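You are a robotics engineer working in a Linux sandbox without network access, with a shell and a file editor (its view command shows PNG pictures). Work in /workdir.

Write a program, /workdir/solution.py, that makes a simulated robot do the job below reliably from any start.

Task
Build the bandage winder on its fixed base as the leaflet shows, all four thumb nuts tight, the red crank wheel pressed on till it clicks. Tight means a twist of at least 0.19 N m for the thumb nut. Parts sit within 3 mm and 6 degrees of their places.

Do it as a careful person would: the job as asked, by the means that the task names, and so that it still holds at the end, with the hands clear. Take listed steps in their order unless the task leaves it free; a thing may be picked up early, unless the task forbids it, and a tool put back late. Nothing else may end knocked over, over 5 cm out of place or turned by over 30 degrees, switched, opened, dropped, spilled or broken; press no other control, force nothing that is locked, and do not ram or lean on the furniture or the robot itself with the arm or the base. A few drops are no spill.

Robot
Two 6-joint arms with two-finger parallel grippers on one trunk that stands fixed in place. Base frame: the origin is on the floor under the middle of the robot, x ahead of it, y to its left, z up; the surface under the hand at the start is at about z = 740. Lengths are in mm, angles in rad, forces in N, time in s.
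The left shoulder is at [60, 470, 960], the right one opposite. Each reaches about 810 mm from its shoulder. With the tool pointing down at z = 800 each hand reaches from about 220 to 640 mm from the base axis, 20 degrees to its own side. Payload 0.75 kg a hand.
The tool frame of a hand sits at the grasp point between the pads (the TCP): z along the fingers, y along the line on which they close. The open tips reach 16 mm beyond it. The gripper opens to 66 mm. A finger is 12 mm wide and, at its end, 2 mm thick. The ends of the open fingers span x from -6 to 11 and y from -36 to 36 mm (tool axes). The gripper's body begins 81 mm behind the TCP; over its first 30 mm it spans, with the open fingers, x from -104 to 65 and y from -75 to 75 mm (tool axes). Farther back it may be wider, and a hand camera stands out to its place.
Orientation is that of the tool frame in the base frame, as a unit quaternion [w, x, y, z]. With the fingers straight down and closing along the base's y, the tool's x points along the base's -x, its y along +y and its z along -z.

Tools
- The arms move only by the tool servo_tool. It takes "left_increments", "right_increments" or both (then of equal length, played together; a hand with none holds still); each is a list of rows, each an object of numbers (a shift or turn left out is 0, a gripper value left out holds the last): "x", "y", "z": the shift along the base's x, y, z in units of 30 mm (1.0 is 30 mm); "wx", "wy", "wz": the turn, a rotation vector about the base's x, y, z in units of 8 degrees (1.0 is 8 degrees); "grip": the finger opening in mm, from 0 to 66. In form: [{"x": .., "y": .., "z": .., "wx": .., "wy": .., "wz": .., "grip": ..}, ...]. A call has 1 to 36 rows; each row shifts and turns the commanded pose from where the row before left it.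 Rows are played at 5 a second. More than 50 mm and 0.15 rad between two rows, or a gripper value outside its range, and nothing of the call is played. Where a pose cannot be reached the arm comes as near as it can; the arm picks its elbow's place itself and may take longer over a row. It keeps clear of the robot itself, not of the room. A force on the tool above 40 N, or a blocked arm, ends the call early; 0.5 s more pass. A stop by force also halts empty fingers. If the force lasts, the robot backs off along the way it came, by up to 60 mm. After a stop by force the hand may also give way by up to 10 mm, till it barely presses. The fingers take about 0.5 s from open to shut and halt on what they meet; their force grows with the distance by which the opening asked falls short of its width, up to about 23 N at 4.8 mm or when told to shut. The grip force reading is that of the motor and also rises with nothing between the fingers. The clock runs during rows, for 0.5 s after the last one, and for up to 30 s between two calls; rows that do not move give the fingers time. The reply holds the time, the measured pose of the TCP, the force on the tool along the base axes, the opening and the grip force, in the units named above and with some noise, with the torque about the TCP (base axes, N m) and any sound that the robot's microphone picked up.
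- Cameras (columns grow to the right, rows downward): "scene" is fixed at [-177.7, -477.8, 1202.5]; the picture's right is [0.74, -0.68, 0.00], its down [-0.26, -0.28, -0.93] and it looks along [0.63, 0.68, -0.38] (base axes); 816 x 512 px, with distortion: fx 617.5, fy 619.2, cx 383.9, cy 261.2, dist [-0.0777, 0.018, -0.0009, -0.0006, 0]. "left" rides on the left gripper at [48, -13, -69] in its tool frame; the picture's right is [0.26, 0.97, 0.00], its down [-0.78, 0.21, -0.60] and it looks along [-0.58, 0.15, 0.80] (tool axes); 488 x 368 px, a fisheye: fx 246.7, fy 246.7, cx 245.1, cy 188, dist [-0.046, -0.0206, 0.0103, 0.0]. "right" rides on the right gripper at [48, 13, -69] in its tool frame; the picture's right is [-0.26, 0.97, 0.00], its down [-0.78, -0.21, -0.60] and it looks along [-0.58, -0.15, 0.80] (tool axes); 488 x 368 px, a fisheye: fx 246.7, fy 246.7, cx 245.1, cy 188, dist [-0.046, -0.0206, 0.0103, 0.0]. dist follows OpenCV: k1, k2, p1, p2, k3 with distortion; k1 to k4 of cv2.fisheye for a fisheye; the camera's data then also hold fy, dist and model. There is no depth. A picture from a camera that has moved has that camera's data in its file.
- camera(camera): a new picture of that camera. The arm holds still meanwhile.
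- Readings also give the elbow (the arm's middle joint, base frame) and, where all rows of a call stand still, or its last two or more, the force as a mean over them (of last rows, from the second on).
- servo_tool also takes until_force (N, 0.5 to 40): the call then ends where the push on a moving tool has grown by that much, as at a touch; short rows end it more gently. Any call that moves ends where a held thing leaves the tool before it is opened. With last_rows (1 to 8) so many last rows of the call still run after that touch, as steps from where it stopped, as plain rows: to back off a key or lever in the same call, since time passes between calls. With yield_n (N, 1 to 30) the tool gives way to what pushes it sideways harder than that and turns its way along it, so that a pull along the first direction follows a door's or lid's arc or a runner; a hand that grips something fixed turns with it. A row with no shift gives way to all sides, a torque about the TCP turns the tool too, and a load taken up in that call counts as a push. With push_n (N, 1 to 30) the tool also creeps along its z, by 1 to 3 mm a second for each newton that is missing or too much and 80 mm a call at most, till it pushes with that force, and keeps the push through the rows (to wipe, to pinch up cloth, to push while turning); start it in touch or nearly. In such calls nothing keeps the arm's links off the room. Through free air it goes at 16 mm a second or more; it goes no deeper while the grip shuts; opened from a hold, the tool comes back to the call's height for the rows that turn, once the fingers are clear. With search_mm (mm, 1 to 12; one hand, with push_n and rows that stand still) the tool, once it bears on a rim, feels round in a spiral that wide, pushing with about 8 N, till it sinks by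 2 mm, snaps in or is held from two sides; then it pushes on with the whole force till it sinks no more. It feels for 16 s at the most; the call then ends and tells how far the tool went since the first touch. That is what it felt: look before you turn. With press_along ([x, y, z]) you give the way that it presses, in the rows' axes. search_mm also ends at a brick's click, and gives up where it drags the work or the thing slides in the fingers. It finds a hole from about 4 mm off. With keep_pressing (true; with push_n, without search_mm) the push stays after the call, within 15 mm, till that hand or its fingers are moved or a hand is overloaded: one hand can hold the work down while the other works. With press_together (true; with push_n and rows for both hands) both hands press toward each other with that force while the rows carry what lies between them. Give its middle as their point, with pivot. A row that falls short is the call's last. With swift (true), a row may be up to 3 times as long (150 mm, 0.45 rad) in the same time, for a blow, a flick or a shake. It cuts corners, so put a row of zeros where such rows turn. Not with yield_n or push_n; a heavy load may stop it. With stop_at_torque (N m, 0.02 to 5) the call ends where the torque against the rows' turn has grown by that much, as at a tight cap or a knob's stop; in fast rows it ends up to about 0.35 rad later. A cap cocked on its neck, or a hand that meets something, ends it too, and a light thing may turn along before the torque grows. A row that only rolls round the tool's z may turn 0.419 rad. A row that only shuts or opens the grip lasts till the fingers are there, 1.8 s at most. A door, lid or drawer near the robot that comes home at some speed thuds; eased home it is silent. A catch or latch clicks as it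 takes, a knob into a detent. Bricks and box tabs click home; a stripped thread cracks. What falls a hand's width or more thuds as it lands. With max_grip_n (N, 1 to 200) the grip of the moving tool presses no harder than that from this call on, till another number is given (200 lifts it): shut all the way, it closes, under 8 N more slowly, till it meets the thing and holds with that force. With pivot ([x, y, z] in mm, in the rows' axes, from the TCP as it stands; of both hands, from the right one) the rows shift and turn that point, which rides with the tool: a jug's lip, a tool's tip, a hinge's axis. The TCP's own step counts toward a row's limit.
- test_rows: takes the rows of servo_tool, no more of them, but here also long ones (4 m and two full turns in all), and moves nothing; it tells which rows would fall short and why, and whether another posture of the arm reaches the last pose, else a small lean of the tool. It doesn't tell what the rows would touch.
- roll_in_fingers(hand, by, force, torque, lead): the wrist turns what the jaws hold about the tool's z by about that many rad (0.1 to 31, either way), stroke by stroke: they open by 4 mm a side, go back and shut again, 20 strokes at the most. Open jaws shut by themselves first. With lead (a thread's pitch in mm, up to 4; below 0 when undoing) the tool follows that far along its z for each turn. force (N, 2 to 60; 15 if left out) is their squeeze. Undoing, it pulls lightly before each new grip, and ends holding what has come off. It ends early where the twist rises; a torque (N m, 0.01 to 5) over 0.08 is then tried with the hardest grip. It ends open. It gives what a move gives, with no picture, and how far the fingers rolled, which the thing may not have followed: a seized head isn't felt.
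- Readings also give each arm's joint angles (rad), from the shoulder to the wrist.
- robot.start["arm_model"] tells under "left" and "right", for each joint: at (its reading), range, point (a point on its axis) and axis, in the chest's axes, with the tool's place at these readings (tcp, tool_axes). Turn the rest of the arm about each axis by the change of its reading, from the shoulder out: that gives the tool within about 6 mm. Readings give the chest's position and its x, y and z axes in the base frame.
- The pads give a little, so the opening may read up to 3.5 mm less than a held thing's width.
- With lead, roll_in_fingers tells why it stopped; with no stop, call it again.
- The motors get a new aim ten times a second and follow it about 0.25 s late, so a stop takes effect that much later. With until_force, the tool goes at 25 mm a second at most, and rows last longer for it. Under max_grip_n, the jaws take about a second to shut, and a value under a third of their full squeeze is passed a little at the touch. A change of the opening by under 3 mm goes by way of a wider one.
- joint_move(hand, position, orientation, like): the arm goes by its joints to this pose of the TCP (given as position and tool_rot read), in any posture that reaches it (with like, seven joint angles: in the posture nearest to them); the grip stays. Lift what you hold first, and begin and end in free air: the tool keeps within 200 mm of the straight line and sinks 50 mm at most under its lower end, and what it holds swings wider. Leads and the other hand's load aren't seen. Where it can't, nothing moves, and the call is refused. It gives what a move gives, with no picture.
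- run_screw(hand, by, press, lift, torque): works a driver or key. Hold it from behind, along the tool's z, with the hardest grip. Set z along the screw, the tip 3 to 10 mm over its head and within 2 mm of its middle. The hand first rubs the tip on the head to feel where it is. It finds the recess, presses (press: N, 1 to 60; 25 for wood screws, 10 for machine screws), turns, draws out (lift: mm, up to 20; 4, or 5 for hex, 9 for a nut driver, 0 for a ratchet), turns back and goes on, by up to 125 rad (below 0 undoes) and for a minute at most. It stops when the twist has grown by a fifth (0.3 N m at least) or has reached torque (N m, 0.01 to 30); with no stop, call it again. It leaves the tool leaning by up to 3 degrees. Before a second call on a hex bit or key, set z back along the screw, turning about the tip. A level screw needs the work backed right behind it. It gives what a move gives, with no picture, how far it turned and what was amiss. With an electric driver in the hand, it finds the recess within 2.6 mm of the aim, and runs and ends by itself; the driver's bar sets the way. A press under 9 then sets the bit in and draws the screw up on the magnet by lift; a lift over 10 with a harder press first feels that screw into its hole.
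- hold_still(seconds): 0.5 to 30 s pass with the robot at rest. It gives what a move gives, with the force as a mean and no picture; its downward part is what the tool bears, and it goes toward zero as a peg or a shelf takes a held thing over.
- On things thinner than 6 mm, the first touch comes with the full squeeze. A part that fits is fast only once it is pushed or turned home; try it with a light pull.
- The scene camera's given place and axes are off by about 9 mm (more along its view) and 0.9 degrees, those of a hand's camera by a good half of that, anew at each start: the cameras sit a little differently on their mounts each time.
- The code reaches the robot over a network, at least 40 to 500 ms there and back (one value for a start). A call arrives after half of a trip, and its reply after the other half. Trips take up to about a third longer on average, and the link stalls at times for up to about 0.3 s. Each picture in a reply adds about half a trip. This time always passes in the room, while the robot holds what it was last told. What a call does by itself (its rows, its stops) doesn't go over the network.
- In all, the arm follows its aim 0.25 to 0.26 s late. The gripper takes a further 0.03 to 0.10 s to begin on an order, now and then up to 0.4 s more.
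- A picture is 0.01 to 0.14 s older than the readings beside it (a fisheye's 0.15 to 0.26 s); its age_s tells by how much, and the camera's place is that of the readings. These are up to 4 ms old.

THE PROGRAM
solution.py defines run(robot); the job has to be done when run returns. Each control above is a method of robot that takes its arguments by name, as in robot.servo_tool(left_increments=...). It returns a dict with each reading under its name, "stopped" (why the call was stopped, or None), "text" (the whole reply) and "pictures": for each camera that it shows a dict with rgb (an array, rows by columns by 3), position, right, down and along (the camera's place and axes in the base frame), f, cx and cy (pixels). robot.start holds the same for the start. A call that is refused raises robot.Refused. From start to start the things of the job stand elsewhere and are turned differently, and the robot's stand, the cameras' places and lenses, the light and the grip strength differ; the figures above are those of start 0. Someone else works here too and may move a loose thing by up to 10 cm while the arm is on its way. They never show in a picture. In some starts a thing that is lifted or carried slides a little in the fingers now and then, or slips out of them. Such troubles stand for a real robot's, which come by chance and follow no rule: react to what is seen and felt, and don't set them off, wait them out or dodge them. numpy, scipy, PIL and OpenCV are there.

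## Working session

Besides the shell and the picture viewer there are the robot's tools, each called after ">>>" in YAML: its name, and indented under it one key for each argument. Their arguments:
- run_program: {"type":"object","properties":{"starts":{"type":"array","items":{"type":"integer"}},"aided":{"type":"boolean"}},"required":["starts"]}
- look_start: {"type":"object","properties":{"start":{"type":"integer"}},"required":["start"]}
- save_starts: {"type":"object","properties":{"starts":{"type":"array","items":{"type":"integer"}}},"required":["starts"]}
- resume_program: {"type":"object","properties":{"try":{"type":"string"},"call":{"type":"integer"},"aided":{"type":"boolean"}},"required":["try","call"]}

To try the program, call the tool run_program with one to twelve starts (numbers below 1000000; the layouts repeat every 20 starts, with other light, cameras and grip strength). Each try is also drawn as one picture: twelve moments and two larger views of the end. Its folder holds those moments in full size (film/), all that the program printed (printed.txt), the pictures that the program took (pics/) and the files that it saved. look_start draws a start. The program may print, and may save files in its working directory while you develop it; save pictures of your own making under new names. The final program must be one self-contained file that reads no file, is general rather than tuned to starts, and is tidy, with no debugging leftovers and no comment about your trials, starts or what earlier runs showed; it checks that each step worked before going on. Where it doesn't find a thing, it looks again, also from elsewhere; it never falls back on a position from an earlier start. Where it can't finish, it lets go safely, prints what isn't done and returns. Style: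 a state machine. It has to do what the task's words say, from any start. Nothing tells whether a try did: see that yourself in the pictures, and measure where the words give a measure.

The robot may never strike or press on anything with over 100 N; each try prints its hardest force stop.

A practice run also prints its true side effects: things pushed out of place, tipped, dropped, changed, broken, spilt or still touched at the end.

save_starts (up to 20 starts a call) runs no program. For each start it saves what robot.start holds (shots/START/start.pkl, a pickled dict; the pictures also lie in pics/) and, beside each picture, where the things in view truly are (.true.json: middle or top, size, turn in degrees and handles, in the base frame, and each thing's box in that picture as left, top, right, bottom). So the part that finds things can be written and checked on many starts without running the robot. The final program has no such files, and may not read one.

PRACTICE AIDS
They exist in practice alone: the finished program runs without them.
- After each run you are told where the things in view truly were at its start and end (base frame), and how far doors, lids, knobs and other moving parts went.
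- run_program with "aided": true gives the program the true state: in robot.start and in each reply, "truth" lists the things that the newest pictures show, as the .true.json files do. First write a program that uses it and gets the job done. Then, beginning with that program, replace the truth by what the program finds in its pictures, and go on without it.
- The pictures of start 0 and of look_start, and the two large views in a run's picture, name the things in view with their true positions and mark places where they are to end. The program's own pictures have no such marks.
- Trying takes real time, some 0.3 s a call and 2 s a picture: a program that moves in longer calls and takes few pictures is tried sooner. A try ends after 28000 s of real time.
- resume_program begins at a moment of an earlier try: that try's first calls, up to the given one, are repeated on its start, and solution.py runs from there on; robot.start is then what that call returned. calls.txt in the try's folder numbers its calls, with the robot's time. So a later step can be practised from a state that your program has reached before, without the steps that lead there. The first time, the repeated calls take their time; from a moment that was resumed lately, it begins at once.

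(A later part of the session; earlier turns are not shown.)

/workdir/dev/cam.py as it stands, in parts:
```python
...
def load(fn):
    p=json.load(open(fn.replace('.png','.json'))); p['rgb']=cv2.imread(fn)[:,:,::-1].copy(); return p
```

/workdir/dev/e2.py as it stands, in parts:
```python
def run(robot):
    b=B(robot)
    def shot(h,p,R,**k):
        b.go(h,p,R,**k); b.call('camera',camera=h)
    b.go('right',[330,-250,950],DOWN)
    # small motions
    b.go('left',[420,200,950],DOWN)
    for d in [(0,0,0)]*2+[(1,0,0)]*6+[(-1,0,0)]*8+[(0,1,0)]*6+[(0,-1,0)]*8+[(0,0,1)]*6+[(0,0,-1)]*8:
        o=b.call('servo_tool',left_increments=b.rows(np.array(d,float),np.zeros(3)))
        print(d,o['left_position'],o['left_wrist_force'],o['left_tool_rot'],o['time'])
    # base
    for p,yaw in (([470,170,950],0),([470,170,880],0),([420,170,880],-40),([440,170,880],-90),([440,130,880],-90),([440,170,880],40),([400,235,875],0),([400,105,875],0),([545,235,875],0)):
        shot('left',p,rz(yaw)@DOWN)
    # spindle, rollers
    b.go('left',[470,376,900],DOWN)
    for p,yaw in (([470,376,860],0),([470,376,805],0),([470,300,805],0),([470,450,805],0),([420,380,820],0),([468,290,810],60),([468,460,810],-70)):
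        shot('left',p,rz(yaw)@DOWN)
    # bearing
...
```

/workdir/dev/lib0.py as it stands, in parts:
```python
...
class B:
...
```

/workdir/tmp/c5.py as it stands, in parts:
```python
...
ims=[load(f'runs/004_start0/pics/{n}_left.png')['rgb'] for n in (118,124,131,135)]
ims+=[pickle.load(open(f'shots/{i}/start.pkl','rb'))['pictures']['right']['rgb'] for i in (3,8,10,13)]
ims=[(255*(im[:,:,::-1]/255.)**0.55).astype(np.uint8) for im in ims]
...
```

View /workdir/tmp/a.png

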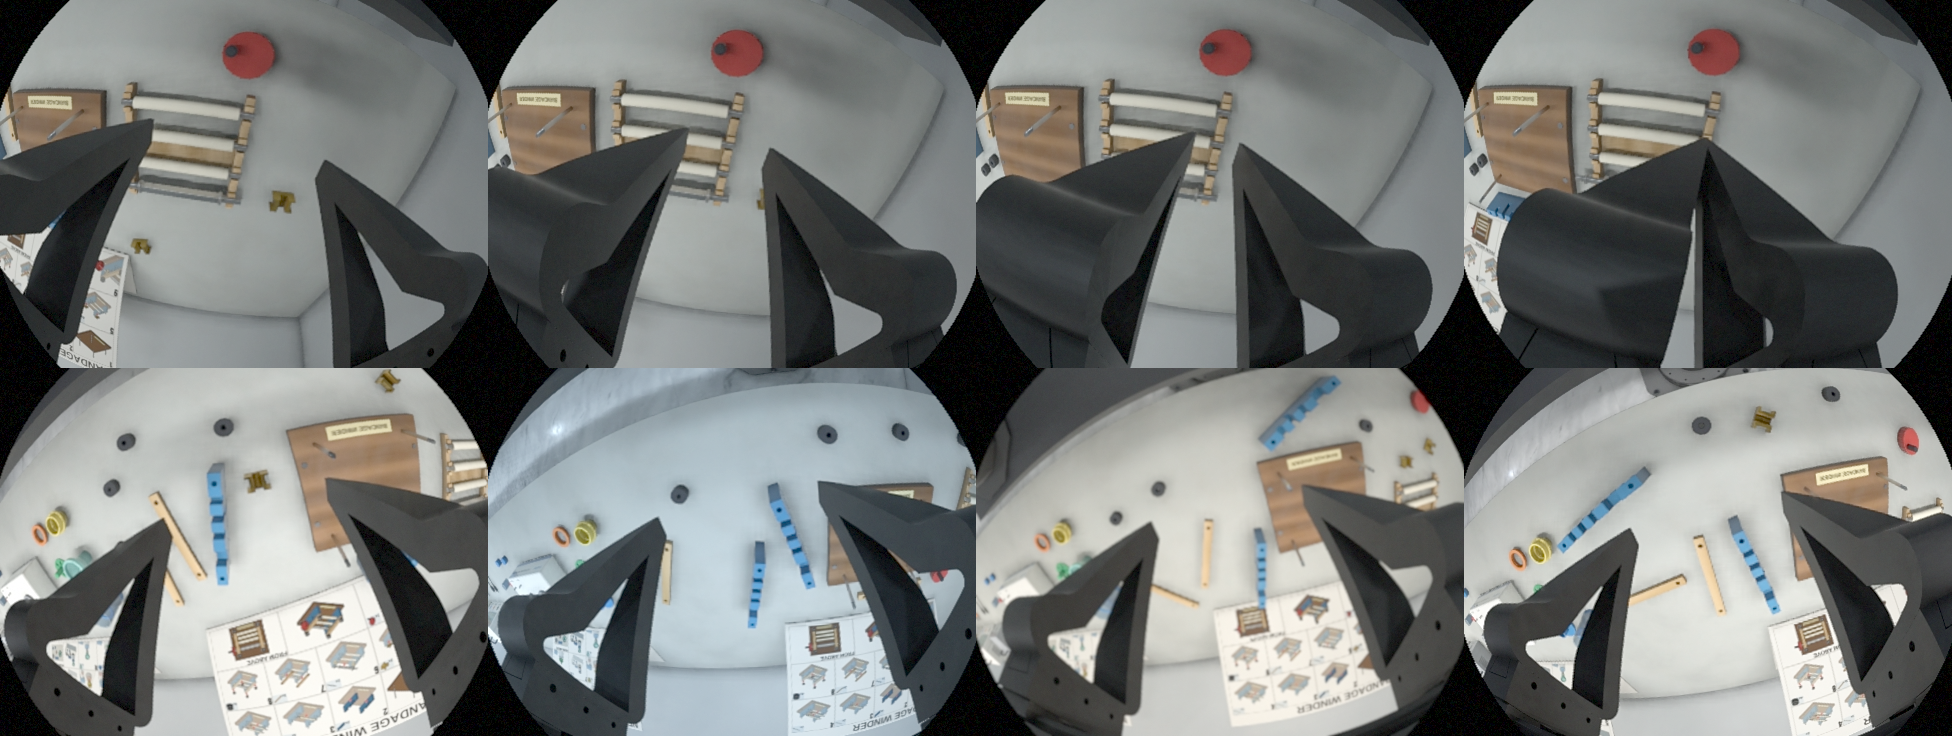

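```bash
mkdir -p /workdir/src; cd /workdir; cat > src/a_geometry.py <<'E'
"""Builds the bandage winder on its fixed base with two soft arms and their hand cameras.

Lengths are in mm.  A pose is a 4 x 4 matrix.  The motors' readings miss the true hand by several
degrees, so every step is steered by fitting solid models of the parts to the hand pictures.
"""
import itertools

import cv2
import numpy as np
from scipy.optimize import least_squares
from scipy.spatial import ConvexHull
from scipy.spatial.transform import Rotation

# ---------------------------------------------------------------------------------------------
# Poses
# ---------------------------------------------------------------------------------------------
DEG = np.pi / 180


def pose(position=(0, 0, 0), rotation=None):
    T = np.eye(4)
    T[:3, 3] = position
    if rotation is not None:
        T[:3, :3] = rotation
    return T


def shift(x=0.0, y=0.0, z=0.0):
    return pose((x, y, z))


def rotation(vector):
    return cv2.Rodrigues(np.asarray(vector, float))[0]


def rotation_vector(R):
    return Rotation.from_matrix(R[:3, :3]).as_rotvec()


def turn(axis, degrees):
    return pose(rotation=rotation(np.eye(3)["xyz".index(axis)] * degrees * DEG))


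def twist(x):
    """The pose of a small motion: a shift x[:3] and a rotation vector x[3:]."""
    return pose(x[:3], rotation(x[3:6]))


def untwist(T):
    return np.r_[T[:3, 3], rotation_vector(T)]


def inv(T):
    return pose(-T[:3, :3].T @ T[:3, 3], T[:3, :3].T)


def apply(T, points):
    return np.asarray(points, float) @ T[:3, :3].T + T[:3, 3]


def gap(A, B):
    """What takes A to B: the shift of the origin and the rotation vector, both in outer axes."""
    return np.r_[B[:3, 3] - A[:3, 3], rotation_vector(B[:3, :3] @ A[:3, :3].T)]


def moved(T, step):
    """The inverse of gap: moved(A, gap(A, B)) is B."""
    return pose(T[:3, 3] + step[:3], rotation(step[3:]) @ T[:3, :3])


def heading(T):
    return np.arctan2(T[1, 0], T[0, 0]) / DEG


def flat(x, y, z, yaw=0.0):
    return shift(x, y, z) @ turn("z", yaw)


def norm(v):
    return float(np.linalg.norm(v))


def wrap(degrees, period=360.0):
    return (degrees + period / 2) % period - period / 2


def sigmas(mm, degrees):
    """Standard deviations of a twist."""
    return np.r_[np.ones(3) * mm, np.ones(3) * np.asarray(degrees) * DEG]


# ---------------------------------------------------------------------------------------------
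# Solid models: unions of convex solids, each of one material
# ---------------------------------------------------------------------------------------------
MATERIALS = ("other", "brown", "label", "steel", "blue", "wood", "brass", "cream", "red", "black",
             "finger", "hole")
MATERIAL = {name: i for i, name in enumerate(MATERIALS)}


class Solid:
    def __init__(self, points, material):
        self.points = np.asarray(points, float)
        self.material = MATERIAL[material]
        hull = ConvexHull(self.points)
        self.planes = hull.equations[np.unique(hull.equations.round(5) + 0.0, axis=0, return_index=True)[1]]
        edges, faces = [], []
        for i, (corners, neighbours) in enumerate(zip(hull.simplices, hull.neighbors)):
            for k, j in enumerate(neighbours):
                if j > i and hull.equations[i, :3] @ hull.equations[j, :3] < 0.9999:
                    edges.append(np.delete(corners, k))
                    faces.append(hull.equations[[i, j]])
        self.edges, self.faces = np.array(edges), np.array(faces)


def box(xs, ys, zs, material):
    return Solid(list(itertools.product(xs, ys, zs)), material)


def rod(axis, span, radius, material, at=(0, 0), sides=16):
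    """A prism along an axis; at is its middle in the two other axes, radius may differ by end."""
    angles = (np.arange(sides) + 0.5) * 2 * np.pi / sides
    ring = np.c_[np.cos(angles), np.sin(angles)] * 2 / (1 + np.cos(np.pi / sides))
    ends = zip(span, np.ones(2) * radius)
    return Solid(np.vstack([np.insert(ring * r + at, "xyz".index(axis), s, axis=1) for s, r in ends]), material)


class Model:
    def __init__(self, *solids):
        self.solids = solids
        first = np.cumsum([0] + [len(s.points) for s in solids])
        self.points = np.vstack([s.points for s in solids])
        self.edges = np.vstack([s.edges + k for s, k in zip(solids, first)])
        self.faces = np.vstack([s.faces for s in solids])
        self.edge_material = np.concatenate([[s.material] * len(s.edges) for s in solids])
        self.sharp = np.sum(self.faces[:, 0, :3] * self.faces[:, 1, :3], axis=1) < 0.6
        self.middles = np.array([s.points.mean(axis=0) for s in solids])
        self.radii = np.array([np.linalg.norm(s.points - m, axis=1).max() for s, m in zip(solids, self.middles)])

    def cast(self, origin, rays):
        """Distance, material and normal where rays from origin (model axes) first meet the model."""
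        depth = np.full(len(rays), np.inf)
        material = np.zeros(len(rays), int)
        normal = np.zeros((len(rays), 3))
        to_middle = self.middles - origin
        near = np.sum(to_middle ** 2, axis=1) - (rays @ to_middle.T) ** 2 < self.radii ** 2
        for solid, chosen in zip(self.solids, near.T):
            index = np.flatnonzero(chosen)
            if not len(index):
                continue
            slope = rays[index] @ solid.planes[:, :3].T
            t = -(solid.planes[:, :3] @ origin + solid.planes[:, 3]) / np.where(slope == 0, 1e-12, slope)
            entering = np.where(slope < 0, t, -np.inf)
            face = entering.argmax(axis=1)
            enter = entering.max(axis=1)
            hit = (enter < np.where(slope >= 0, t, np.inf).min(axis=1)) & (enter > 0) & (enter < depth[index])
            index = index[hit]
            depth[index], material[index], normal[index] = enter[hit], solid.material, solid.planes[face[hit], :3]
        return depth, material, normal


class Body:
    """A model at a pose."""

    def __init__(self, model, T):
        self.model, self.T = model, T
E
cat > src/c_vision.py <<'E'


# ---------------------------------------------------------------------------------------------
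# Pictures and the fitting of models to them
# ---------------------------------------------------------------------------------------------
def ramp(x, low, high):
    """0 at low, 1 at high."""
    return np.clip((x - low) / (high - low), 0, 1)


class Picture:
    """A fisheye picture, white-balanced on the table.  T is the pose of its camera."""

    def __init__(self, data):
        self.focal = np.array([data["f"], data["fy"]])
        self.centre = np.array([data["cx"], data["cy"]])
        self.dist = np.asarray(data["dist"], float)
        axes = np.array([data["right"], data["down"], data["along"]]).T
        self.T = pose(data["position"], Rotation.from_matrix(axes).as_matrix())
        rgb = cv2.GaussianBlur(data["rgb"].astype(np.float32), (0, 0), 0.6)
        grey = rgb.mean(axis=2)
        pale = np.ptp(rgb, axis=2) < 0.28 * rgb.max(axis=2)
        low, high = np.percentile(grey[pale & (grey > 0.4 * np.percentile(grey, 97))], [25, 75])
        self.rgb = rgb / np.median(rgb[pale & (grey >= low) & (grey <= high)], axis=0)
        rows, columns = np.indices(grey.shape)
        self.valid = np.hypot(columns - self.centre[0], rows - self.centre[1]) < 0.965 * self.focal[0]
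        self.valid[:2] = self.valid[-2:] = self.valid[:, :2] = self.valid[:, -2:] = False
        self.likeness = self.classify()

    def classify(self):
        """For each material, how much each pixel looks like it (0 to 1)."""
        rgb = cv2.GaussianBlur(self.rgb, (0, 0), 0.6) + 0.03
        red, blue = np.log(rgb[..., 0] / rgb[..., 1]), np.log(rgb[..., 2] / rgb[..., 1])
        light = rgb[..., 1]
        warm = red - blue
        grey = ramp(np.hypot(red, blue), 0.28, 0.14)
        timber = ramp(warm, 0.25, 0.5) * ramp(red + 0.38 * blue, -0.03, 0.05) * ramp(red + blue, 0.45, 0.25)
        maps = dict(
            brown=timber * ramp(light, 1.0, 0.8),
            label=ramp(blue, -0.08, -0.16) * ramp(red, 0.2, 0.12) * ramp(light, 0.6, 0.8),
            steel=ramp(warm, 0.55, 0.3) * ramp(red, -0.45, -0.25) * ramp(light, 0.15, 0.25),
            blue=ramp(red, -0.25, -0.5) * ramp(blue, 0.12, 0.25),
            wood=timber * ramp(light, 0.35, 0.55),
            brass=ramp(blue, -0.3, -0.55) * ramp(red + 0.38 * blue, 0.06, -0.03),
            cream=ramp(light, 0.95, 1.2) * ramp(blue, -0.02, -0.07) * ramp(warm, 0.35, 0.25),
            red=ramp(red, 0.5, 0.85) * ramp(blue, -0.45, -0.25),
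            black=grey * ramp(light, 0.6, 0.42),
            finger=grey * ramp(light, 0.55, 0.36))
        anything = np.ones_like(light)
        return np.stack([maps.get(name, anything) for name in MATERIALS]).astype(np.float32)

    def like(self, material):
        return self.likeness[MATERIAL[material]]

    def distort(self, angle):
        return angle * (1 + np.polyval(np.r_[self.dist[::-1], 0], angle ** 2))

    def project(self, points):
        """Pixels of points given in the camera's axes."""
        radius = np.hypot(points[:, 0], points[:, 1]) + 1e-9
        angle = np.minimum(np.arctan2(radius, points[:, 2]), 1.4)
        return self.centre + self.focal * points[:, :2] * (self.distort(angle) / radius)[:, None]

    def pixels(self, points):
        return self.project(apply(inv(self.T), np.atleast_2d(points)))

    def rays(self, pixels):
        """Unit directions, in the base frame, of pixels."""
        xy = (np.atleast_2d(pixels) - self.centre) / self.focal
        radius = np.hypot(xy[:, 0], xy[:, 1]) + 1e-9
        angle = radius.copy()
        for _ in range(5):
            angle *= radius / self.distort(angle)
        return np.c_[xy * (np.sin(angle) / radius)[:, None], np.cos(angle)] @ self.T[:3, :3].T

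    def on_level(self, pixels, z):
        rays = self.rays(pixels)
        return self.T[:3, 3] + rays * ((z - self.T[2, 3]) / np.minimum(rays[:, 2], -0.02))[:, None]

    def read(self, image, pixels, mode=cv2.INTER_LINEAR):
        """Values of an image at an array of pixels (rows x columns x 2)."""
        return cv2.remap(image, pixels.astype(np.float32), None, mode)

    def inside(self, pixels):
        column = np.clip(np.rint(pixels[..., 0]).astype(int), 0, self.valid.shape[1] - 1)
        row = np.clip(np.rint(pixels[..., 1]).astype(int), 0, self.valid.shape[0] - 1)
        return self.valid[row, column]

    def render(self, bodies, pixels):
        """Distance, body number, material and normal of what the models show at pixels."""
        rays = self.rays(pixels)
        depth, owner = np.full(len(rays), np.inf), np.full(len(rays), -1)
        material, normal = np.zeros(len(rays), int), np.zeros((len(rays), 3))
        for number, body in enumerate(bodies):
            R = body.T[:3, :3]
            d, m, n = body.model.cast(apply(inv(body.T), self.T[:3, 3]), rays @ R)
            front = d < depth
            depth[front], owner[front], material[front], normal[front] = d[front], number, m[front], n[front] @ R.T
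        return depth, owner, material, normal


class Outline:
    """Points along the visible edges of a body in a picture, and where the picture has them."""

    def __init__(self, picture, body, others, spacing=4.0):
        self.picture, self.body = picture, body
        model, to_camera = body.model, inv(picture.T) @ body.T
        facing = model.faces @ np.r_[inv(to_camera)[:3, 3], 1] > 0
        shown = np.flatnonzero((facing[:, 0] != facing[:, 1]) | (facing[:, 0] & model.sharp))
        corners = picture.project(apply(to_camera, model.points))
        lengths = np.linalg.norm(np.diff(corners[model.edges[shown]], axis=1)[:, 0], axis=1)
        counts = np.where(lengths > 1, np.maximum(np.rint(lengths / spacing), 1), 0).astype(int)
        edge = np.repeat(shown, counts)
        along = (np.arange(len(edge)) - np.repeat(np.cumsum(counts) - counts, counts) + 0.5) / np.repeat(counts, counts)
        a, b = model.points[model.edges[edge, 0]], model.points[model.edges[edge, 1]]
        points = a + (b - a) * along[:, None]
        seen = apply(to_camera, points)
        pixels = picture.project(seen)
        tangent = picture.project(apply(to_camera, points + (b - a) * 1e-3)) - pixels
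        normals = tangent[:, ::-1] * [1, -1] / (np.linalg.norm(tangent, axis=1)[:, None] + 1e-12)
        distance = np.linalg.norm(seen, axis=1)

        sides = np.vstack([pixels - 0.7 * normals, pixels + 0.7 * normals]).reshape(-1, 2)
        rendered = picture.render([body] + [other for other in others if other is not body], sides)
        depth, owner, material, normal = (np.stack(np.split(values, 2)) for values in rendered)
        own = (owner == 0) & (np.abs(depth - distance) < 4 + 0.03 * distance) & (material == model.edge_material[edge])
        hidden = np.any((owner != 0) & (depth < distance - 3), axis=0)
        differs = (material[0] != material[1]) | (np.sum(normal[0] * normal[1], axis=0 + 1) < 0.6)
        keep = own.any(axis=0) & ~hidden & differs & picture.inside(pixels) & (seen[:, 2] > 5)
        self.points, self.pixels, self.normals = points[keep], pixels[keep], normals[keep]
        self.edge, self.along, self.sides = edge[keep], along[keep], material[:, keep]
        self.target, self.weight = self.pixels, np.zeros(keep.sum())

    def search(self, reach):
        """Looks up to reach pixels across each edge for the step between its two materials."""
        picture, count = self.picture, len(self.points)
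        if not count:
            return self
        offsets = np.arange(-2 * int(reach) - 5, 2 * int(reach) + 6) / 2
        line = self.pixels[:, None] + offsets[None, :, None] * self.normals[:, None]
        tangent = (self.normals[:, ::-1] * [1, -1])[:, None]
        colours = sum(picture.read(picture.rgb, line + k * tangent) for k in (-1, 0, 1)) / 3
        slope = np.zeros(line.shape[:2])
        slope[:, 1:-1] = np.linalg.norm(colours[:, 2:] - colours[:, :-2], axis=2)
        likeness = {m: picture.read(picture.likeness[m], line) for m in np.unique(self.sides)}
        looks = np.array([[likeness[m][i] for i, m in enumerate(side)] for side in self.sides])
        vague = np.isin(self.sides, [MATERIAL["other"], MATERIAL["hole"]])[:, :, None]
        looks = np.where(vague, 1 - 0.85 * looks[::-1], looks)
        agreement = looks[0][:, :-10] * looks[1][:, 10:]
        middle = slope[:, 5:-5]
        peak = (middle >= slope[:, 4:-6]) & (middle >= slope[:, 6:-4])
        valid = picture.inside(line)
        score = peak * agreement * np.minimum(middle, 0.25) * valid[:, :-10] * valid[:, 10:]
        best = np.argmax(score * np.exp(-0.7 * (offsets[5:-5] / reach) ** 2), axis=1)
        rows = np.arange(count)
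        before, at, after = (slope[rows, best + 5 + k] for k in (-1, 0, 1))
        fine = 0.25 * (after - before) / np.maximum(2 * at - before - after, 1e-6)
        self.target = self.pixels + (offsets[best + 5] + np.clip(fine, -0.25, 0.25))[:, None] * self.normals
        crease = self.sides[0] == self.sides[1]
        self.weight = ramp(score[rows, best], 0.008, 0.05) * np.where(crease, 0.6 * (reach < 5), 1.0)
        return self

    def misses(self):
        """Pixels by which the edge points miss what was found, for the poses as they are now."""
        pixels = self.picture.project(apply(inv(self.picture.T) @ self.body.T, self.points))
        return np.sum((pixels - self.target) * self.normals, axis=1)


class Fit:
    """Moves poses till the outlines of bodies lie on the edges in pictures.

    place(x) sets the poses of cameras and bodies from the unknowns x, whose spread about zero is
    sigma.  Each sight is (picture, body to fit, bodies that may hide it).
    """

    EDGE_SIGMA = 1.5

    def __init__(self, place, sigma, sights, reaches=(12, 6, 3, 2)):
        self.x, self.sigma = np.zeros(len(sigma)), np.asarray(sigma, float)
        self.place = place
        for reach in reaches:
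            place(self.x)
            self.outlines = [Outline(*sight).search(reach) for sight in sights]
            weight = np.concatenate([outline.weight for outline in self.outlines])
            for scale in (reach / 2, reach / 3, max(reach / 5, 0.5)):
                self.step(weight, scale)
        place(self.x)
        self.hits = [int(np.sum((o.weight > 0.3) & (np.abs(o.misses()) < 1.2))) for o in self.outlines]
        self.shares = [hits / max(len(o.points), 1) for hits, o in zip(self.hits, self.outlines)]

    def misses(self, x):
        self.place(x)
        return np.concatenate([outline.misses() for outline in self.outlines])

    def step(self, weight, scale):
        misses = self.misses(self.x)
        slopes = np.array([self.misses(self.x + step) - misses for step in np.diag(self.sigma * 1e-3)]).T * 1e3
        weight = weight / (1 + (misses / scale) ** 2) ** 2 / max(self.EDGE_SIGMA, scale) ** 2
        information = slopes.T @ (slopes * weight[:, None]) + np.eye(len(self.x))
        self.x = self.x - self.sigma * np.linalg.solve(information, slopes.T @ (weight * misses) + self.x / self.sigma)
        self.covariance = np.linalg.inv(information) * np.outer(self.sigma, self.sigma)
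E
cat > dev/shapes.py <<'E'
# parametric shapes, for measuring
def base_model(L=95,W=100,h=16,sx=73,sy=65,H=86,cx=45,cy=91,cr=3.5,l0=-90,l1=-74,lw=45,sr=3):
    s=[box((-L,L),(-W,W),(-h,0),'brown'),box((l0,l1),(-lw,lw),(-1,0.2),'label')]
    for a in(-1,1):
        for b in(-1,1):
            s+=[rod('z',(-1,0.3),cr,'steel',(a*cx,b*cy),12),rod('z',(0,H),sr,'steel',(a*sx,b*sy),12)]
    return Model(*s)
E
cat > dev/tools.py <<'E'
import glob,json,pickle,sys,os,time
for f in sorted(glob.glob('/workdir/src/*.py')): exec(compile(open(f).read(),f,'exec'))
exec(open('/workdir/dev/shapes.py').read())
np.set_printoptions(precision=2,suppress=True,linewidth=170)
def runlog(run):
    return pickle.load(open(glob.glob(f'/workdir/runs/{run}*/log.pkl')[0],'rb'))
def shots(run):
    s,log=runlog(run); last=dict(s); out=[]
    for n,k,o in log:
        last.update(o)
        if n=='camera': out.append((k['camera'],o['pictures'][k['camera']],dict(last)))
    return out
def show(p,outlines=(),sc=2,crop=None,pts=(),gamma=.7):
    im=(np.clip(p.rgb/1.7,0,1)**gamma*255).astype(np.uint8)[:,:,::-1]
    x0,y0,x1,y1=crop or (0,0,im.shape[1],im.shape[0])
    im=cv2.warpAffine(np.ascontiguousarray(im),np.array([[sc,0,-x0*sc],[0,sc,-y0*sc]],float),(int((x1-x0)*sc),int((y1-y0)*sc)),flags=cv2.INTER_CUBIC)
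    for o in outlines:
        px=p.project(apply(inv(p.T)@o.body.T,o.points)); m=o.misses()
        for q,w,e in zip(px,o.weight,m):
            c=(0,255,0) if w>.3 and abs(e)<1.2 else (0,0,255) if w>.3 else (255,0,255)
            cv2.circle(im,tuple(int(v) for v in np.rint((q-(x0,y0))*sc*16)),14,c,-1,cv2.LINE_AA,4)
    for q in pts: cv2.drawMarker(im,tuple(int(v) for v in np.rint((np.array(q)-(x0,y0))*sc)),(0,255,255),cv2.MARKER_CROSS,8)
    return im
def sheet(ims,cols,fn='/workdir/tmp/a.png',labels=None):
    h=max(i.shape[0] for i in ims); w=max(i.shape[1] for i in ims)
    ims=[cv2.copyMakeBorder(i,0,h-i.shape[0],0,w-i.shape[1],0) for i in ims]
    for k,i in enumerate(ims): cv2.putText(i,str(labels[k] if labels else k),(3,16),0,0.5,(0,255,255),1)
    while len(ims)%cols: ims.append(np.zeros_like(ims[0]))
    cv2.imwrite(fn,np.vstack([np.hstack(ims[j:j+cols]) for j in range(0,len(ims),cols)]))
def fit_camera(p,bodies,others=(),reaches=(24,16,10,6,3,2),sig=(10,5)):
    T0=p.T.copy()
    def place(x): p.T=T0@twist(x)
    return Fit(place,sigmas(*sig),[(p,b,list(bodies)+list(others)) for b in bodies],reaches)
E
cat > tmp/t1.py <<'E'
exec(open('/workdir/dev/tools.py').read())
S=shots('004'); ims=[]
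base=Body(base_model(),flat(440,170,756))
for h,d,r in S[:9]:
    p=Picture(d); T0=p.T.copy(); t=time.time()
    f=fit_camera(p,[base]); g=gap(T0,p.T); print(g[:3],g[3:]/DEG,f.hits,f.shares,time.time()-t)
    ims.append(show(p,f.outlines,1.3))
sheet(ims[:6],3)
E
python3 tmp/t1.py
```

```text
[-2.84  2.01 -4.7 ] [-1.04 -1.52  0.23] [176] [0.6219081272084805] 0.12427520751953125
[-2.19  0.91 -2.33] [-1.09 -1.97  0.25] [161] [0.5476190476190477] 0.12684178352355957
[-6.67 -6.12 -7.82] [-0.93 -3.21  1.44] [241] [0.4430147058823529] 0.17464423179626465
[-8.55 -1.33 -4.95] [-0.49 -2.72  2.38] [127] [0.2822222222222222] 0.1588590145111084
[-4.25 -7.53 -5.82] [-1.71 -2.09  0.58] [165] [0.5536912751677853] 0.12178182601928711
[-12.14   0.33  -7.15] [-0.69 -3.48 -0.52] [215] [0.43172690763052207] 0.15713930130004883
[-1.54 -0.07 -7.19] [-1.42 -2.24  1.05] [227] [0.47193347193347196] 0.1516859531402588
[-3.52  1.85 -6.91] [-0.94 -2.09  0.53] [282] [0.5465116279069767] 0.1615135669708252
[ 7.77 -2.71 -3.9 ] [0.08 0.99 0.49] [116] [0.6904761904761905] 0.09972810745239258
```

View /workdir/tmp/a.png

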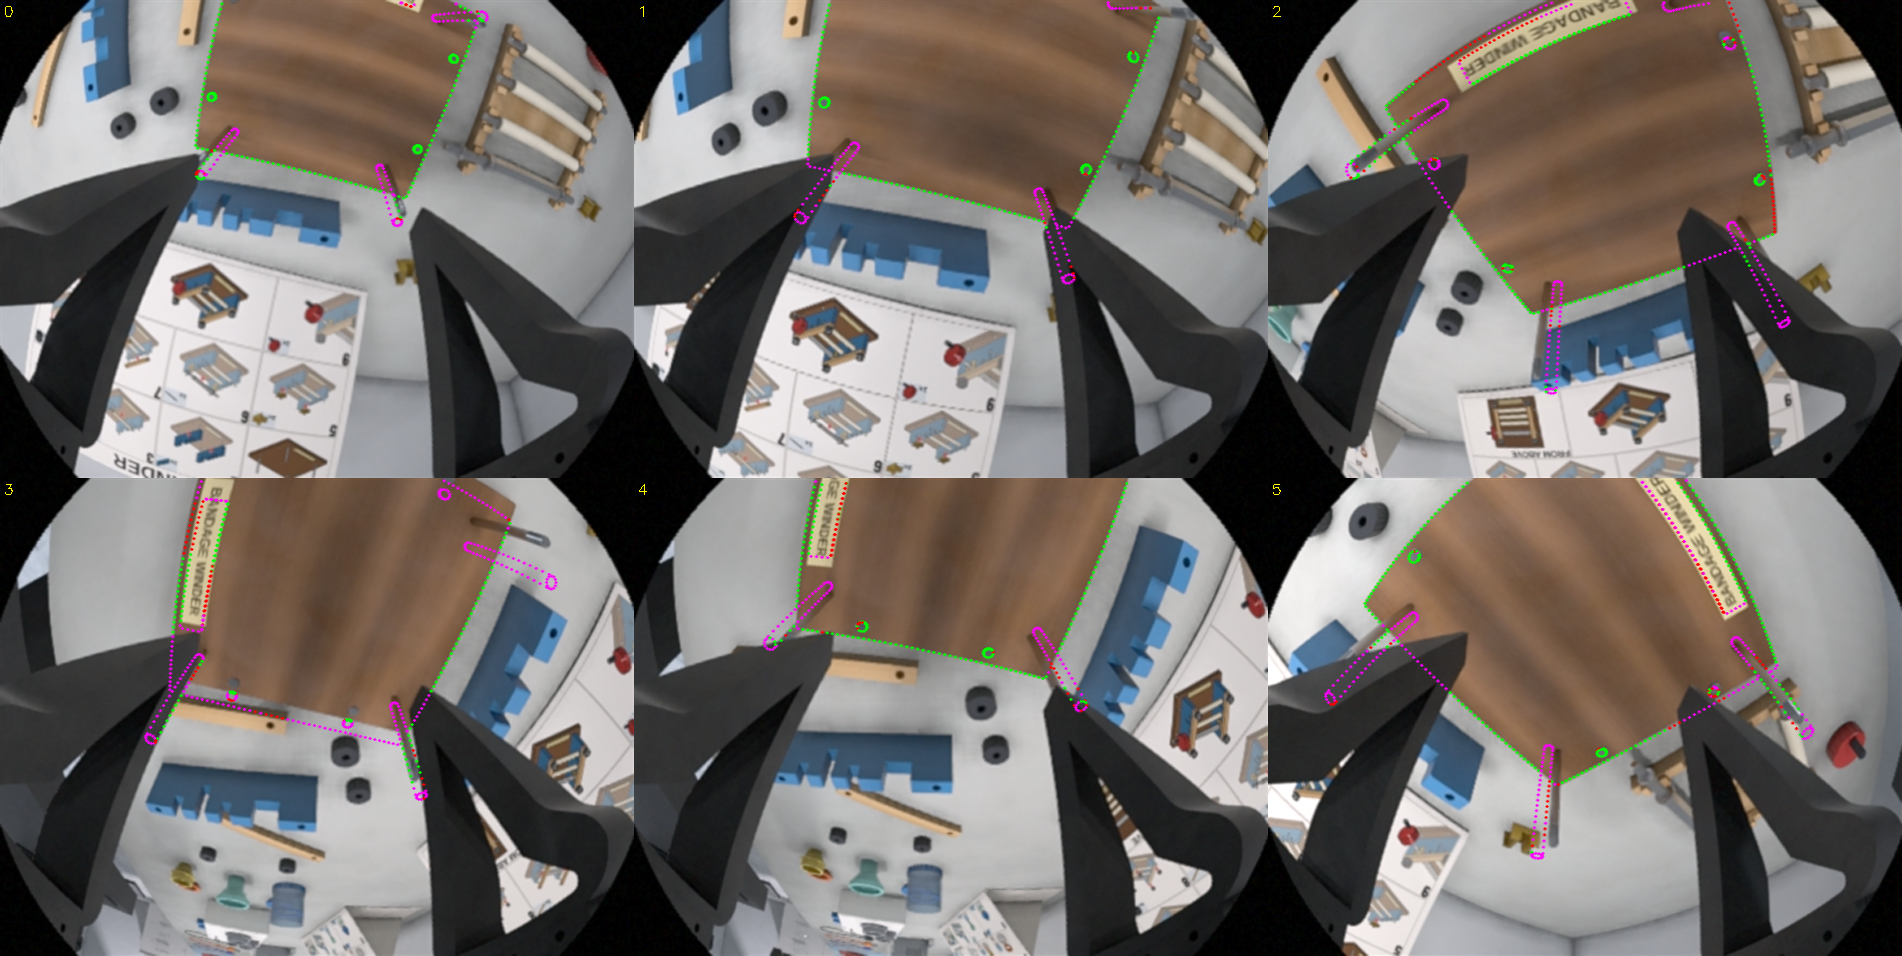

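```bash
cd /workdir; cat >> dev/tools.py <<'E'
def tool_of(r,h):
    q=r[h+'_tool_rot']; return pose(r[h+'_position'],Rotation.from_quat([q[1],q[2],q[3],q[0]]).as_matrix())
E
cat > tmp/t2.py <<'E'
exec(open('/workdir/dev/tools.py').read())
S=shots('004')
for h in('left','right'):
    Ts=[inv(tool_of(r,h))@Picture(d).T for hh,d,r in S if hh==h]
    print(h,np.mean(Ts,0).round(4).tolist(),np.std(Ts,0).max())
h,d,r=[s for s in S if s[0]=='left'][-9]
p=Picture(d); p.T=inv(tool_of(r,h))@p.T
def ony(px,y):
    r=p.rays(px)[0]; return p.T[:3,3]+r*(y-p.T[1,3])/r[1]
for px,y in (((153,119),-33),((152,143),-33),((110,220),-33),((75,335),-33),((325,159),33),((316,180),33),((334,360),33),((326,260),33)): print(px,ony(px,y))
h,d,r=[s for s in S if s[0]=='left'][-6];p2=Picture(d)
sheet([show(p,sc=2,gamma=.45),show(p2,sc=2,gamma=.45)],2)
E
python3 tmp/t2.py
```

```text
left [[0.2559, -0.776, -0.5765, 47.3151], [0.9667, 0.2063, 0.1513, -12.4073], [0.0015, -0.5961, 0.8029, -68.6374], [0.0, 0.0, 0.0, 1.0]] 0.42956528794682974
right [[-0.2554, -0.7766, -0.5758, 48.3383], [0.9668, -0.2044, -0.1531, 12.067], [0.0012, -0.5958, 0.8031, -69.1526], [0.0, 0.0, 0.0, 1.0]] 0.6391803693859918
(153, 119) [ 17.43 -33.    -2.68]
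(152, 143) [  8.5  -33.    -1.41]
(110, 220) [  5.89 -33.   -34.16]
(75, 335) [  0.97 -33.   -61.6 ]
(325, 159) [ 7.83 33.   18.98]
(316, 180) [-2.7  33.   17.93]
(334, 360) [-18.67  33.   -55.23]
(326, 260) [-12.14  33.   -18.75]
```

View /workdir/tmp/a.png

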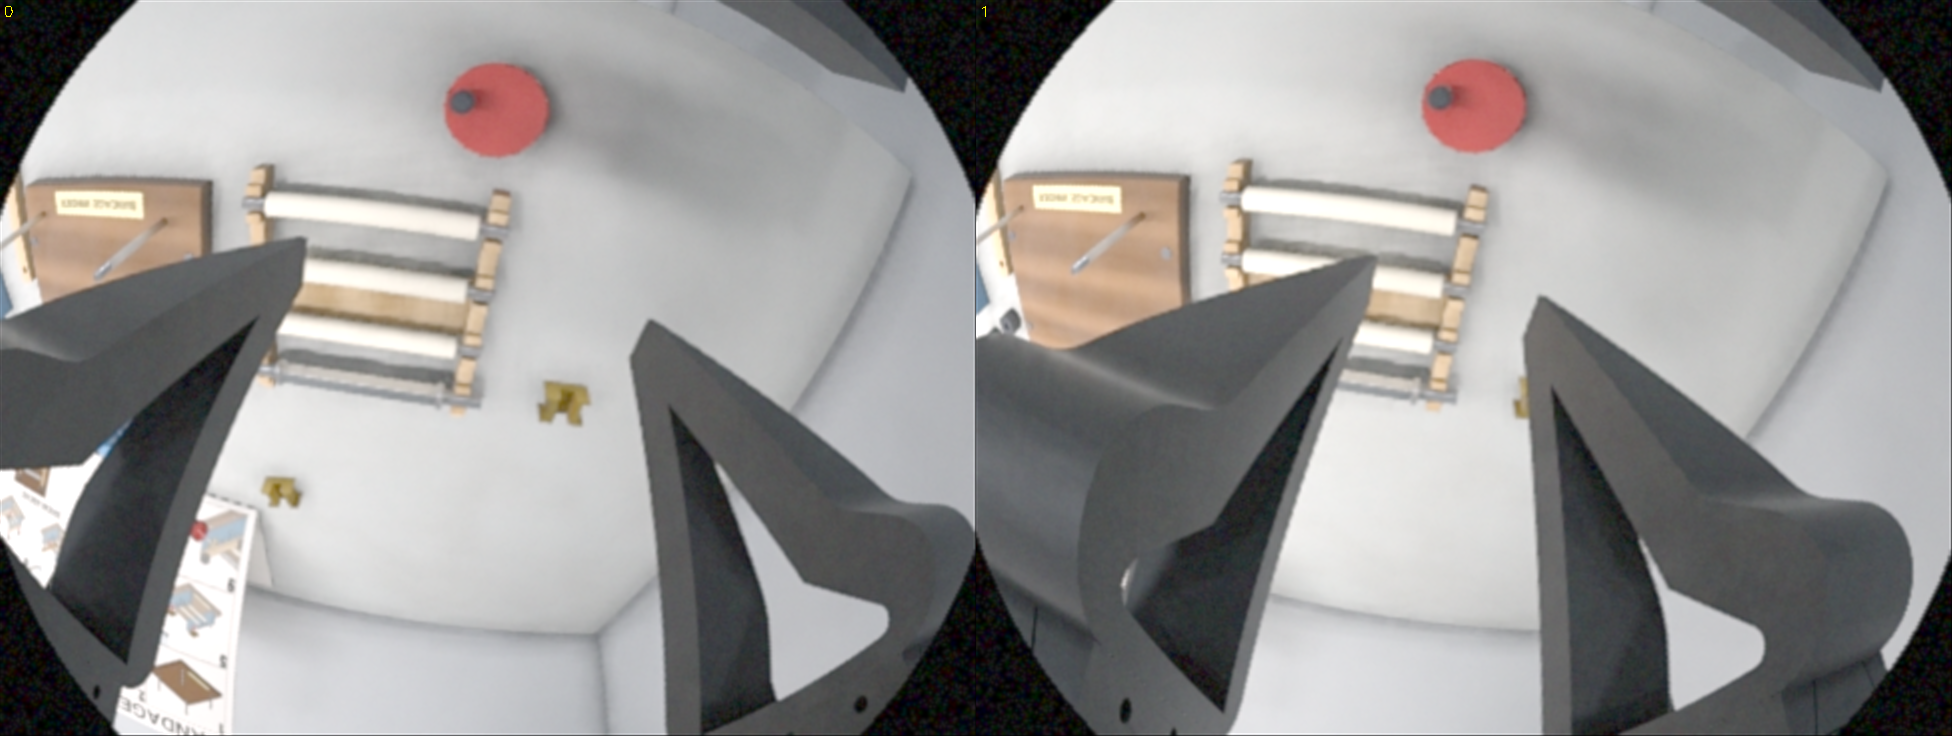

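```bash
cd /workdir; cat >> dev/tools.py <<'E'
def shape_fit(make,p0,sp,views,reaches=(6,4,3,2,2),verbose=True):
    """make(params)->dict name->Model. views: list of dict(pic, place(x)->None using own unknowns, sigma, bodies=[(name,Body,fit?)])"""
    names=list(p0); P=np.array([p0[n] for n in names],float); P0=P.copy(); sp=np.array([sp.get(n,3.) for n in names])
    for v in views: v['x']=np.zeros(len(v['sigma']))
    for reach in reaches:
        M=make(dict(zip(names,P))); dV={k:[] for k in M}
        for i in range(len(P)):
            Q=P.copy(); Q[i]+=0.01; M2=make(dict(zip(names,Q)))
            for k in M: dV[k].append((M2[k].points-M[k].points)/0.01)
        for v in views:
            for n,b,_ in v['bodies']:
                if n in M: b.model=M[n]
            v['place'](v['x']); allb=[b for _,b,_ in v['bodies']]
            v['ol']=[(n,Outline(pic,b,v.get('others',lambda pic:allb)(pic)).search(reach)) for pic in v['pics'] for n,b,fl in v['bodies'] if fl is True or fl is pic]
        dP=np.zeros(len(P))
        for scale in (reach/2,max(reach/4,.5)):
            Hs=np.diag(1/sp**2); gs=(P+dP-P0)/sp**2; blocks=[]
            for v in views:
                def res(x,dP):
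                    v['place'](x); out=[]
                    for n,o in v['ol']:
                        V=o.body.model.points+(np.tensordot(dP,np.array(dV[n]),1) if n in dV else 0); e=o.body.model.edges[o.edge]
                        o.points=V[e[:,0]]*(1-o.along[:,None])+V[e[:,1]]*o.along[:,None]; out.append(o.misses())
                    return np.concatenate(out)
                sg=v['sigma']
                r=res(v['x'],dP); w=np.concatenate([o.weight for _,o in v['ol']])/(1+(r/scale)**2)**2/1.5**2
                Jx=np.array([(res(v['x']+d,dP)-r)/d.sum() for d in np.diag(sg*1e-3)]).T
                Jp=np.array([(res(v['x'],dP+d)-r)/1e-2 for d in np.eye(len(P))*1e-2]).T
                res(v['x'],dP)
                A=Jx.T@(Jx*w[:,None])+np.diag(1/sg**2); Bm=Jx.T@(Jp*w[:,None]); a=Jx.T@(w*r)+v['x']/sg**2
                Ai=np.linalg.inv(A); Hs+=Jp.T@(Jp*w[:,None])-Bm.T@Ai@Bm; gs+=Jp.T@(w*r)-Bm.T@Ai@a; blocks.append((Ai,Bm,a))
            d=-np.linalg.solve(Hs,gs); dP+=d
            for v,(Ai,Bm,a) in zip(views,blocks): v['x']=v['x']-Ai@(a+Bm@d)
        P=P+dP
    for v in views: v['place'](v['x'])
    sd=np.sqrt(np.diag(np.linalg.inv(Hs)))
    if verbose: print(', '.join(f'{n}={x:.2f}±{s:.2f}' for n,x,s in zip(names,P,sd)))
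    return dict(zip(names,P))
E
cat >> dev/shapes.py <<'E'
def finger_model(s,a=6,b=6,t=2,A=16,Bm=16,d=14,A2=16,B2=16,z=-30):
    return Model(Solid([(a,0,16),(-b,0,16),(a,s*t,16),(-b,s*t,16),(A,0,z),(-Bm,0,z),(A2,s*d,z),(-B2,s*d,z)],'finger'))
E
cat > tmp/t3.py <<'E'
exec(open('/workdir/dev/tools.py').read())
S=shots('004'); groups=[[(d,r['left_gripper_width'],inv(tool_of(r,'left'))) for h,d,r in [s for s in S if s[0]=='left'][-9:-1]]]
for i in range(20):
    s=pickle.load(open(f'shots/{i}/start.pkl','rb'))
    for h in('left','right'): groups.append([(s['pictures'][h],s[h+'_gripper_width'],inv(tool_of(s,h)))])
p0=dict(a=6,b=6,t=2,A=14,Bm=14,d=12,A2=14,B2=14)
make=lambda P:{'p':finger_model(1,**P),'m':finger_model(-1,**P)}
def build(p0):
  M=make(p0); views=[]
  for g in groups:
    pics=[Picture(d) for d,_,_ in g]; T0=g[0][2]@pics[0].T; bodies=[]; oth={}
    for pic,(d,w,_) in zip(pics,g):
        pic.valid[250:]=False
        bs=[('p',Body(M['p'],shift(y=w/2)),pic),('m',Body(M['m'],shift(y=-w/2)),pic)]; bodies+=bs; oth[id(pic)]=[b for _,b,_ in bs]
    def place(x,pics=pics,T0=T0):
        for p in pics: p.T=moved(T0,x)
    f=Fit(place,sigmas(6,.5),[(pic,b,oth[id(pic)]) for _,b,pic in bodies],(24,16,10,6))
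    def place2(x,place=place,x0=f.x*0): place(x)
    views.append(dict(pics=pics,place=place,sigma=sigmas(4,.35),bodies=bodies,others=lambda pic,oth=oth:oth[id(pic)],x0=f.x))
  return views
src=open('/workdir/dev/tools.py').read()
views=build(p0)
P=shape_fit(make,p0,{'t':.3},views,(12,8,6,4,3,2,2))
X=np.array([v['x'] for v in views]); X[:,3:]/=DEG; print(X[:9]); print(X.mean(0),X.std(0))
sheet([show(v['pics'][k],[o for n,o in v['ol'] if o.picture is v['pics'][k]],1.3,(0,80,488,300),gamma=.5) for v,k in [(views[0],0),(views[0],3),(views[0],6)]+[(views[i],0) for i in (4,7,8,18,22,28)]],3)
E
sed -i "s/for v in views: v\['x'\]=np.zeros(len(v\['sigma'\]))/for v in views: v['x']=v.get('x0',np.zeros(len(v['sigma'])))/" dev/tools.py; python3 tmp/t3.py
```

```text
a=8.55±0.57, b=1.78±0.58, t=1.60±0.17, A=11.03±0.58, Bm=8.04±0.59, d=17.55±0.27, A2=18.86±0.57, B2=14.38±2.84
[[-2.46  4.17  4.06  0.09  0.   -0.22]
 [-2.01  4.3   4.54 -0.05 -0.32 -0.09]
 [-3.98  0.79  9.87  0.03 -0.2  -0.32]
 [-2.25  6.52  2.25 -0.1  -0.24 -0.03]
 [-2.46 -1.98  6.97 -0.19  0.19  0.09]
 [-4.94 -0.9   7.93  0.07  0.11  0.22]
 [ 4.83 -0.58 -6.6   0.12  0.02 -0.26]
 [ 5.86 -1.73 -9.39 -0.1   0.02  0.17]
 [-5.29 -2.28 -1.11 -0.1  -0.27  0.17]]
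[-0.62  0.49  0.59 -0.02  0.   -0.02] [3.25 3.1  4.97 0.15 0.17 0.21]
```

View /workdir/tmp/a.png

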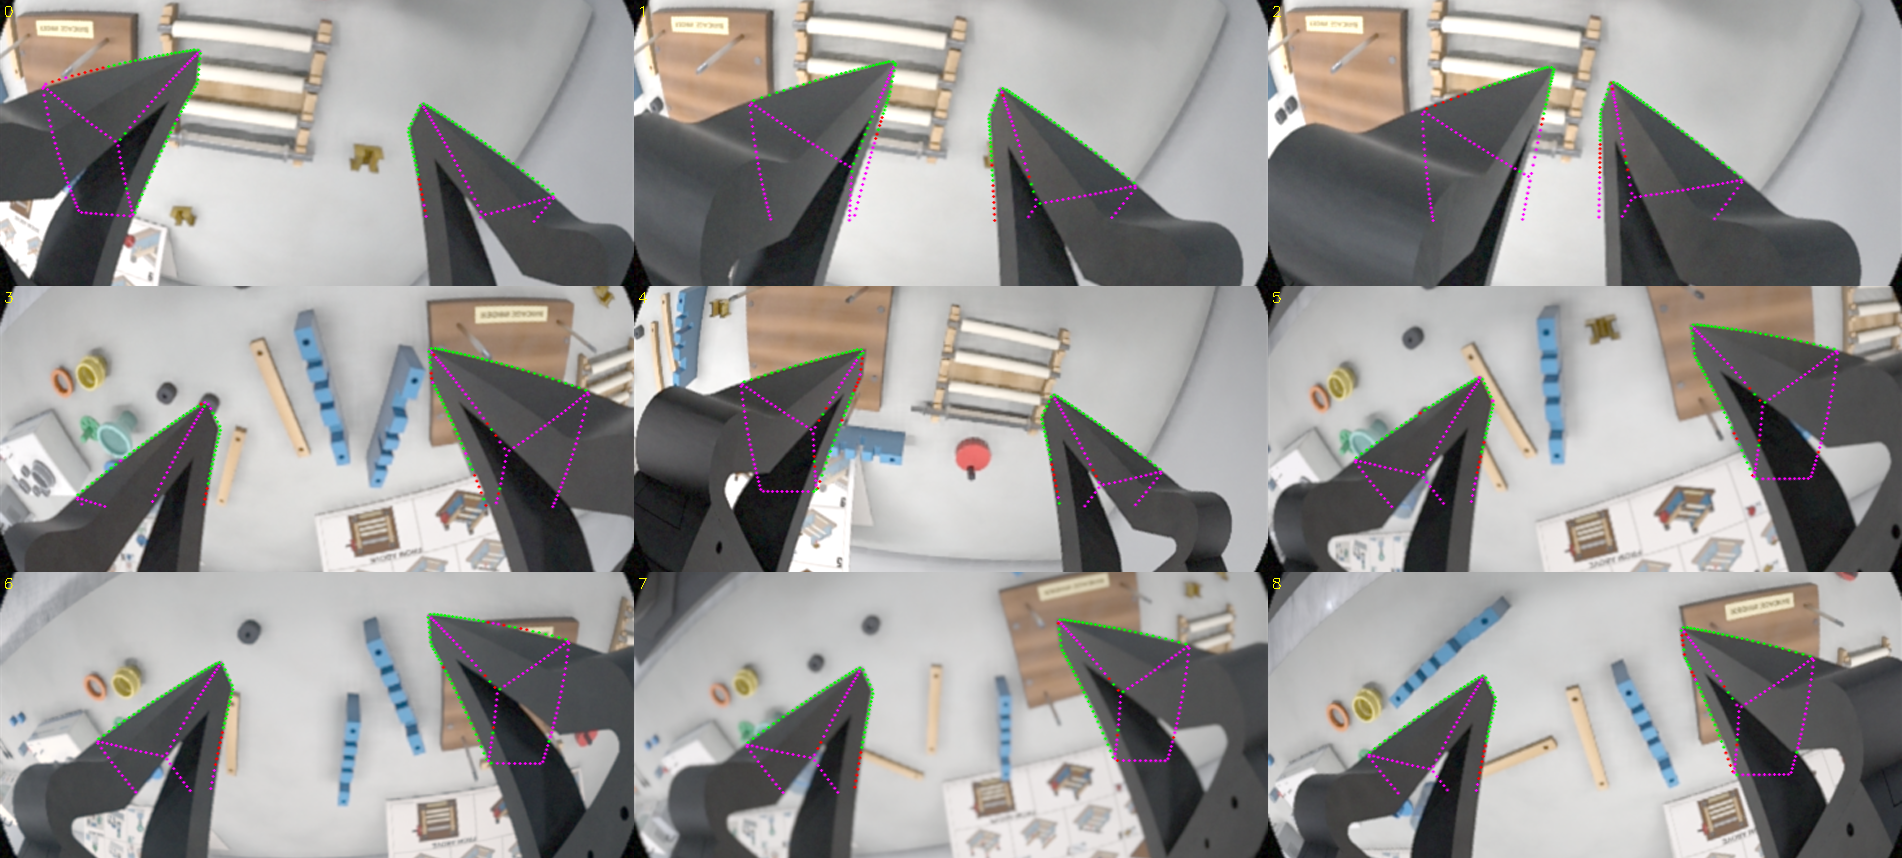

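```bash
cd /workdir; python3 - <<'E'
s=open('src/c_vision.py').read()
s=s.replace("""        keep = own.any(axis=0) & ~hidden & differs""","""        differs &= np.any(material != MATERIAL["finger"], axis=0)
        keep = own.any(axis=0) & ~hidden & differs""").replace("axis=0 + 1","axis=1")
open('src/c_vision.py','w').write(s)
s=open('dev/shapes.py').read()
s=s.replace("B2=16,z=-30)","B2=16,z=-30,e=1)").replace("(A,0,z),(-Bm,0,z)","(A,s*e,z),(-Bm,s*e,z)")
open('dev/shapes.py','w').write(s)
s=open('tmp/t3.py').read()
s=s.replace("p0=dict(a=6,b=6,t=2,A=14,Bm=14,d=12,A2=14,B2=14)","p0=dict(a=8.5,b=2,t=1.6,A=15,Bm=9,d=17.5,A2=19,B2=9,e=1.)").replace("P=shape_fit(make,p0,{'t':.3}","P=shape_fit(make,p0,{'t':.3,'A':.1,'B2':.1}")
open('tmp/t3.py','w').write(s)
E
python3 tmp/t3.py
```

```text
a=9.28±0.56, b=0.58±0.56, t=1.66±0.17, A=15.00±0.10, Bm=16.72±0.63, d=20.84±0.28, A2=18.56±0.56, B2=9.00±0.10, e=4.28±0.13
[[ -1.26   3.87   4.26  -0.14  -0.28  -0.13]
 [ -1.31   4.05   4.45  -0.14  -0.26  -0.06]
 [ -3.17   1.3    9.88   0.19  -0.27  -0.3 ]
 [ -1.55   6.43   2.12  -0.13  -0.18   0.01]
 [ -1.64  -1.56   6.96  -0.11   0.16   0.1 ]
 [ -4.2   -1.1    7.71  -0.     0.16   0.29]
 [  6.02  -0.11  -7.31   0.18  -0.03  -0.26]
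 [  7.27  -2.7  -10.92  -0.15  -0.04   0.06]
 [ -4.69  -2.09  -1.41  -0.09  -0.17   0.14]]
[ 0.23  0.46  0.27 -0.03  0.   -0.02] [3.43 3.01 5.26 0.15 0.16 0.24]
```

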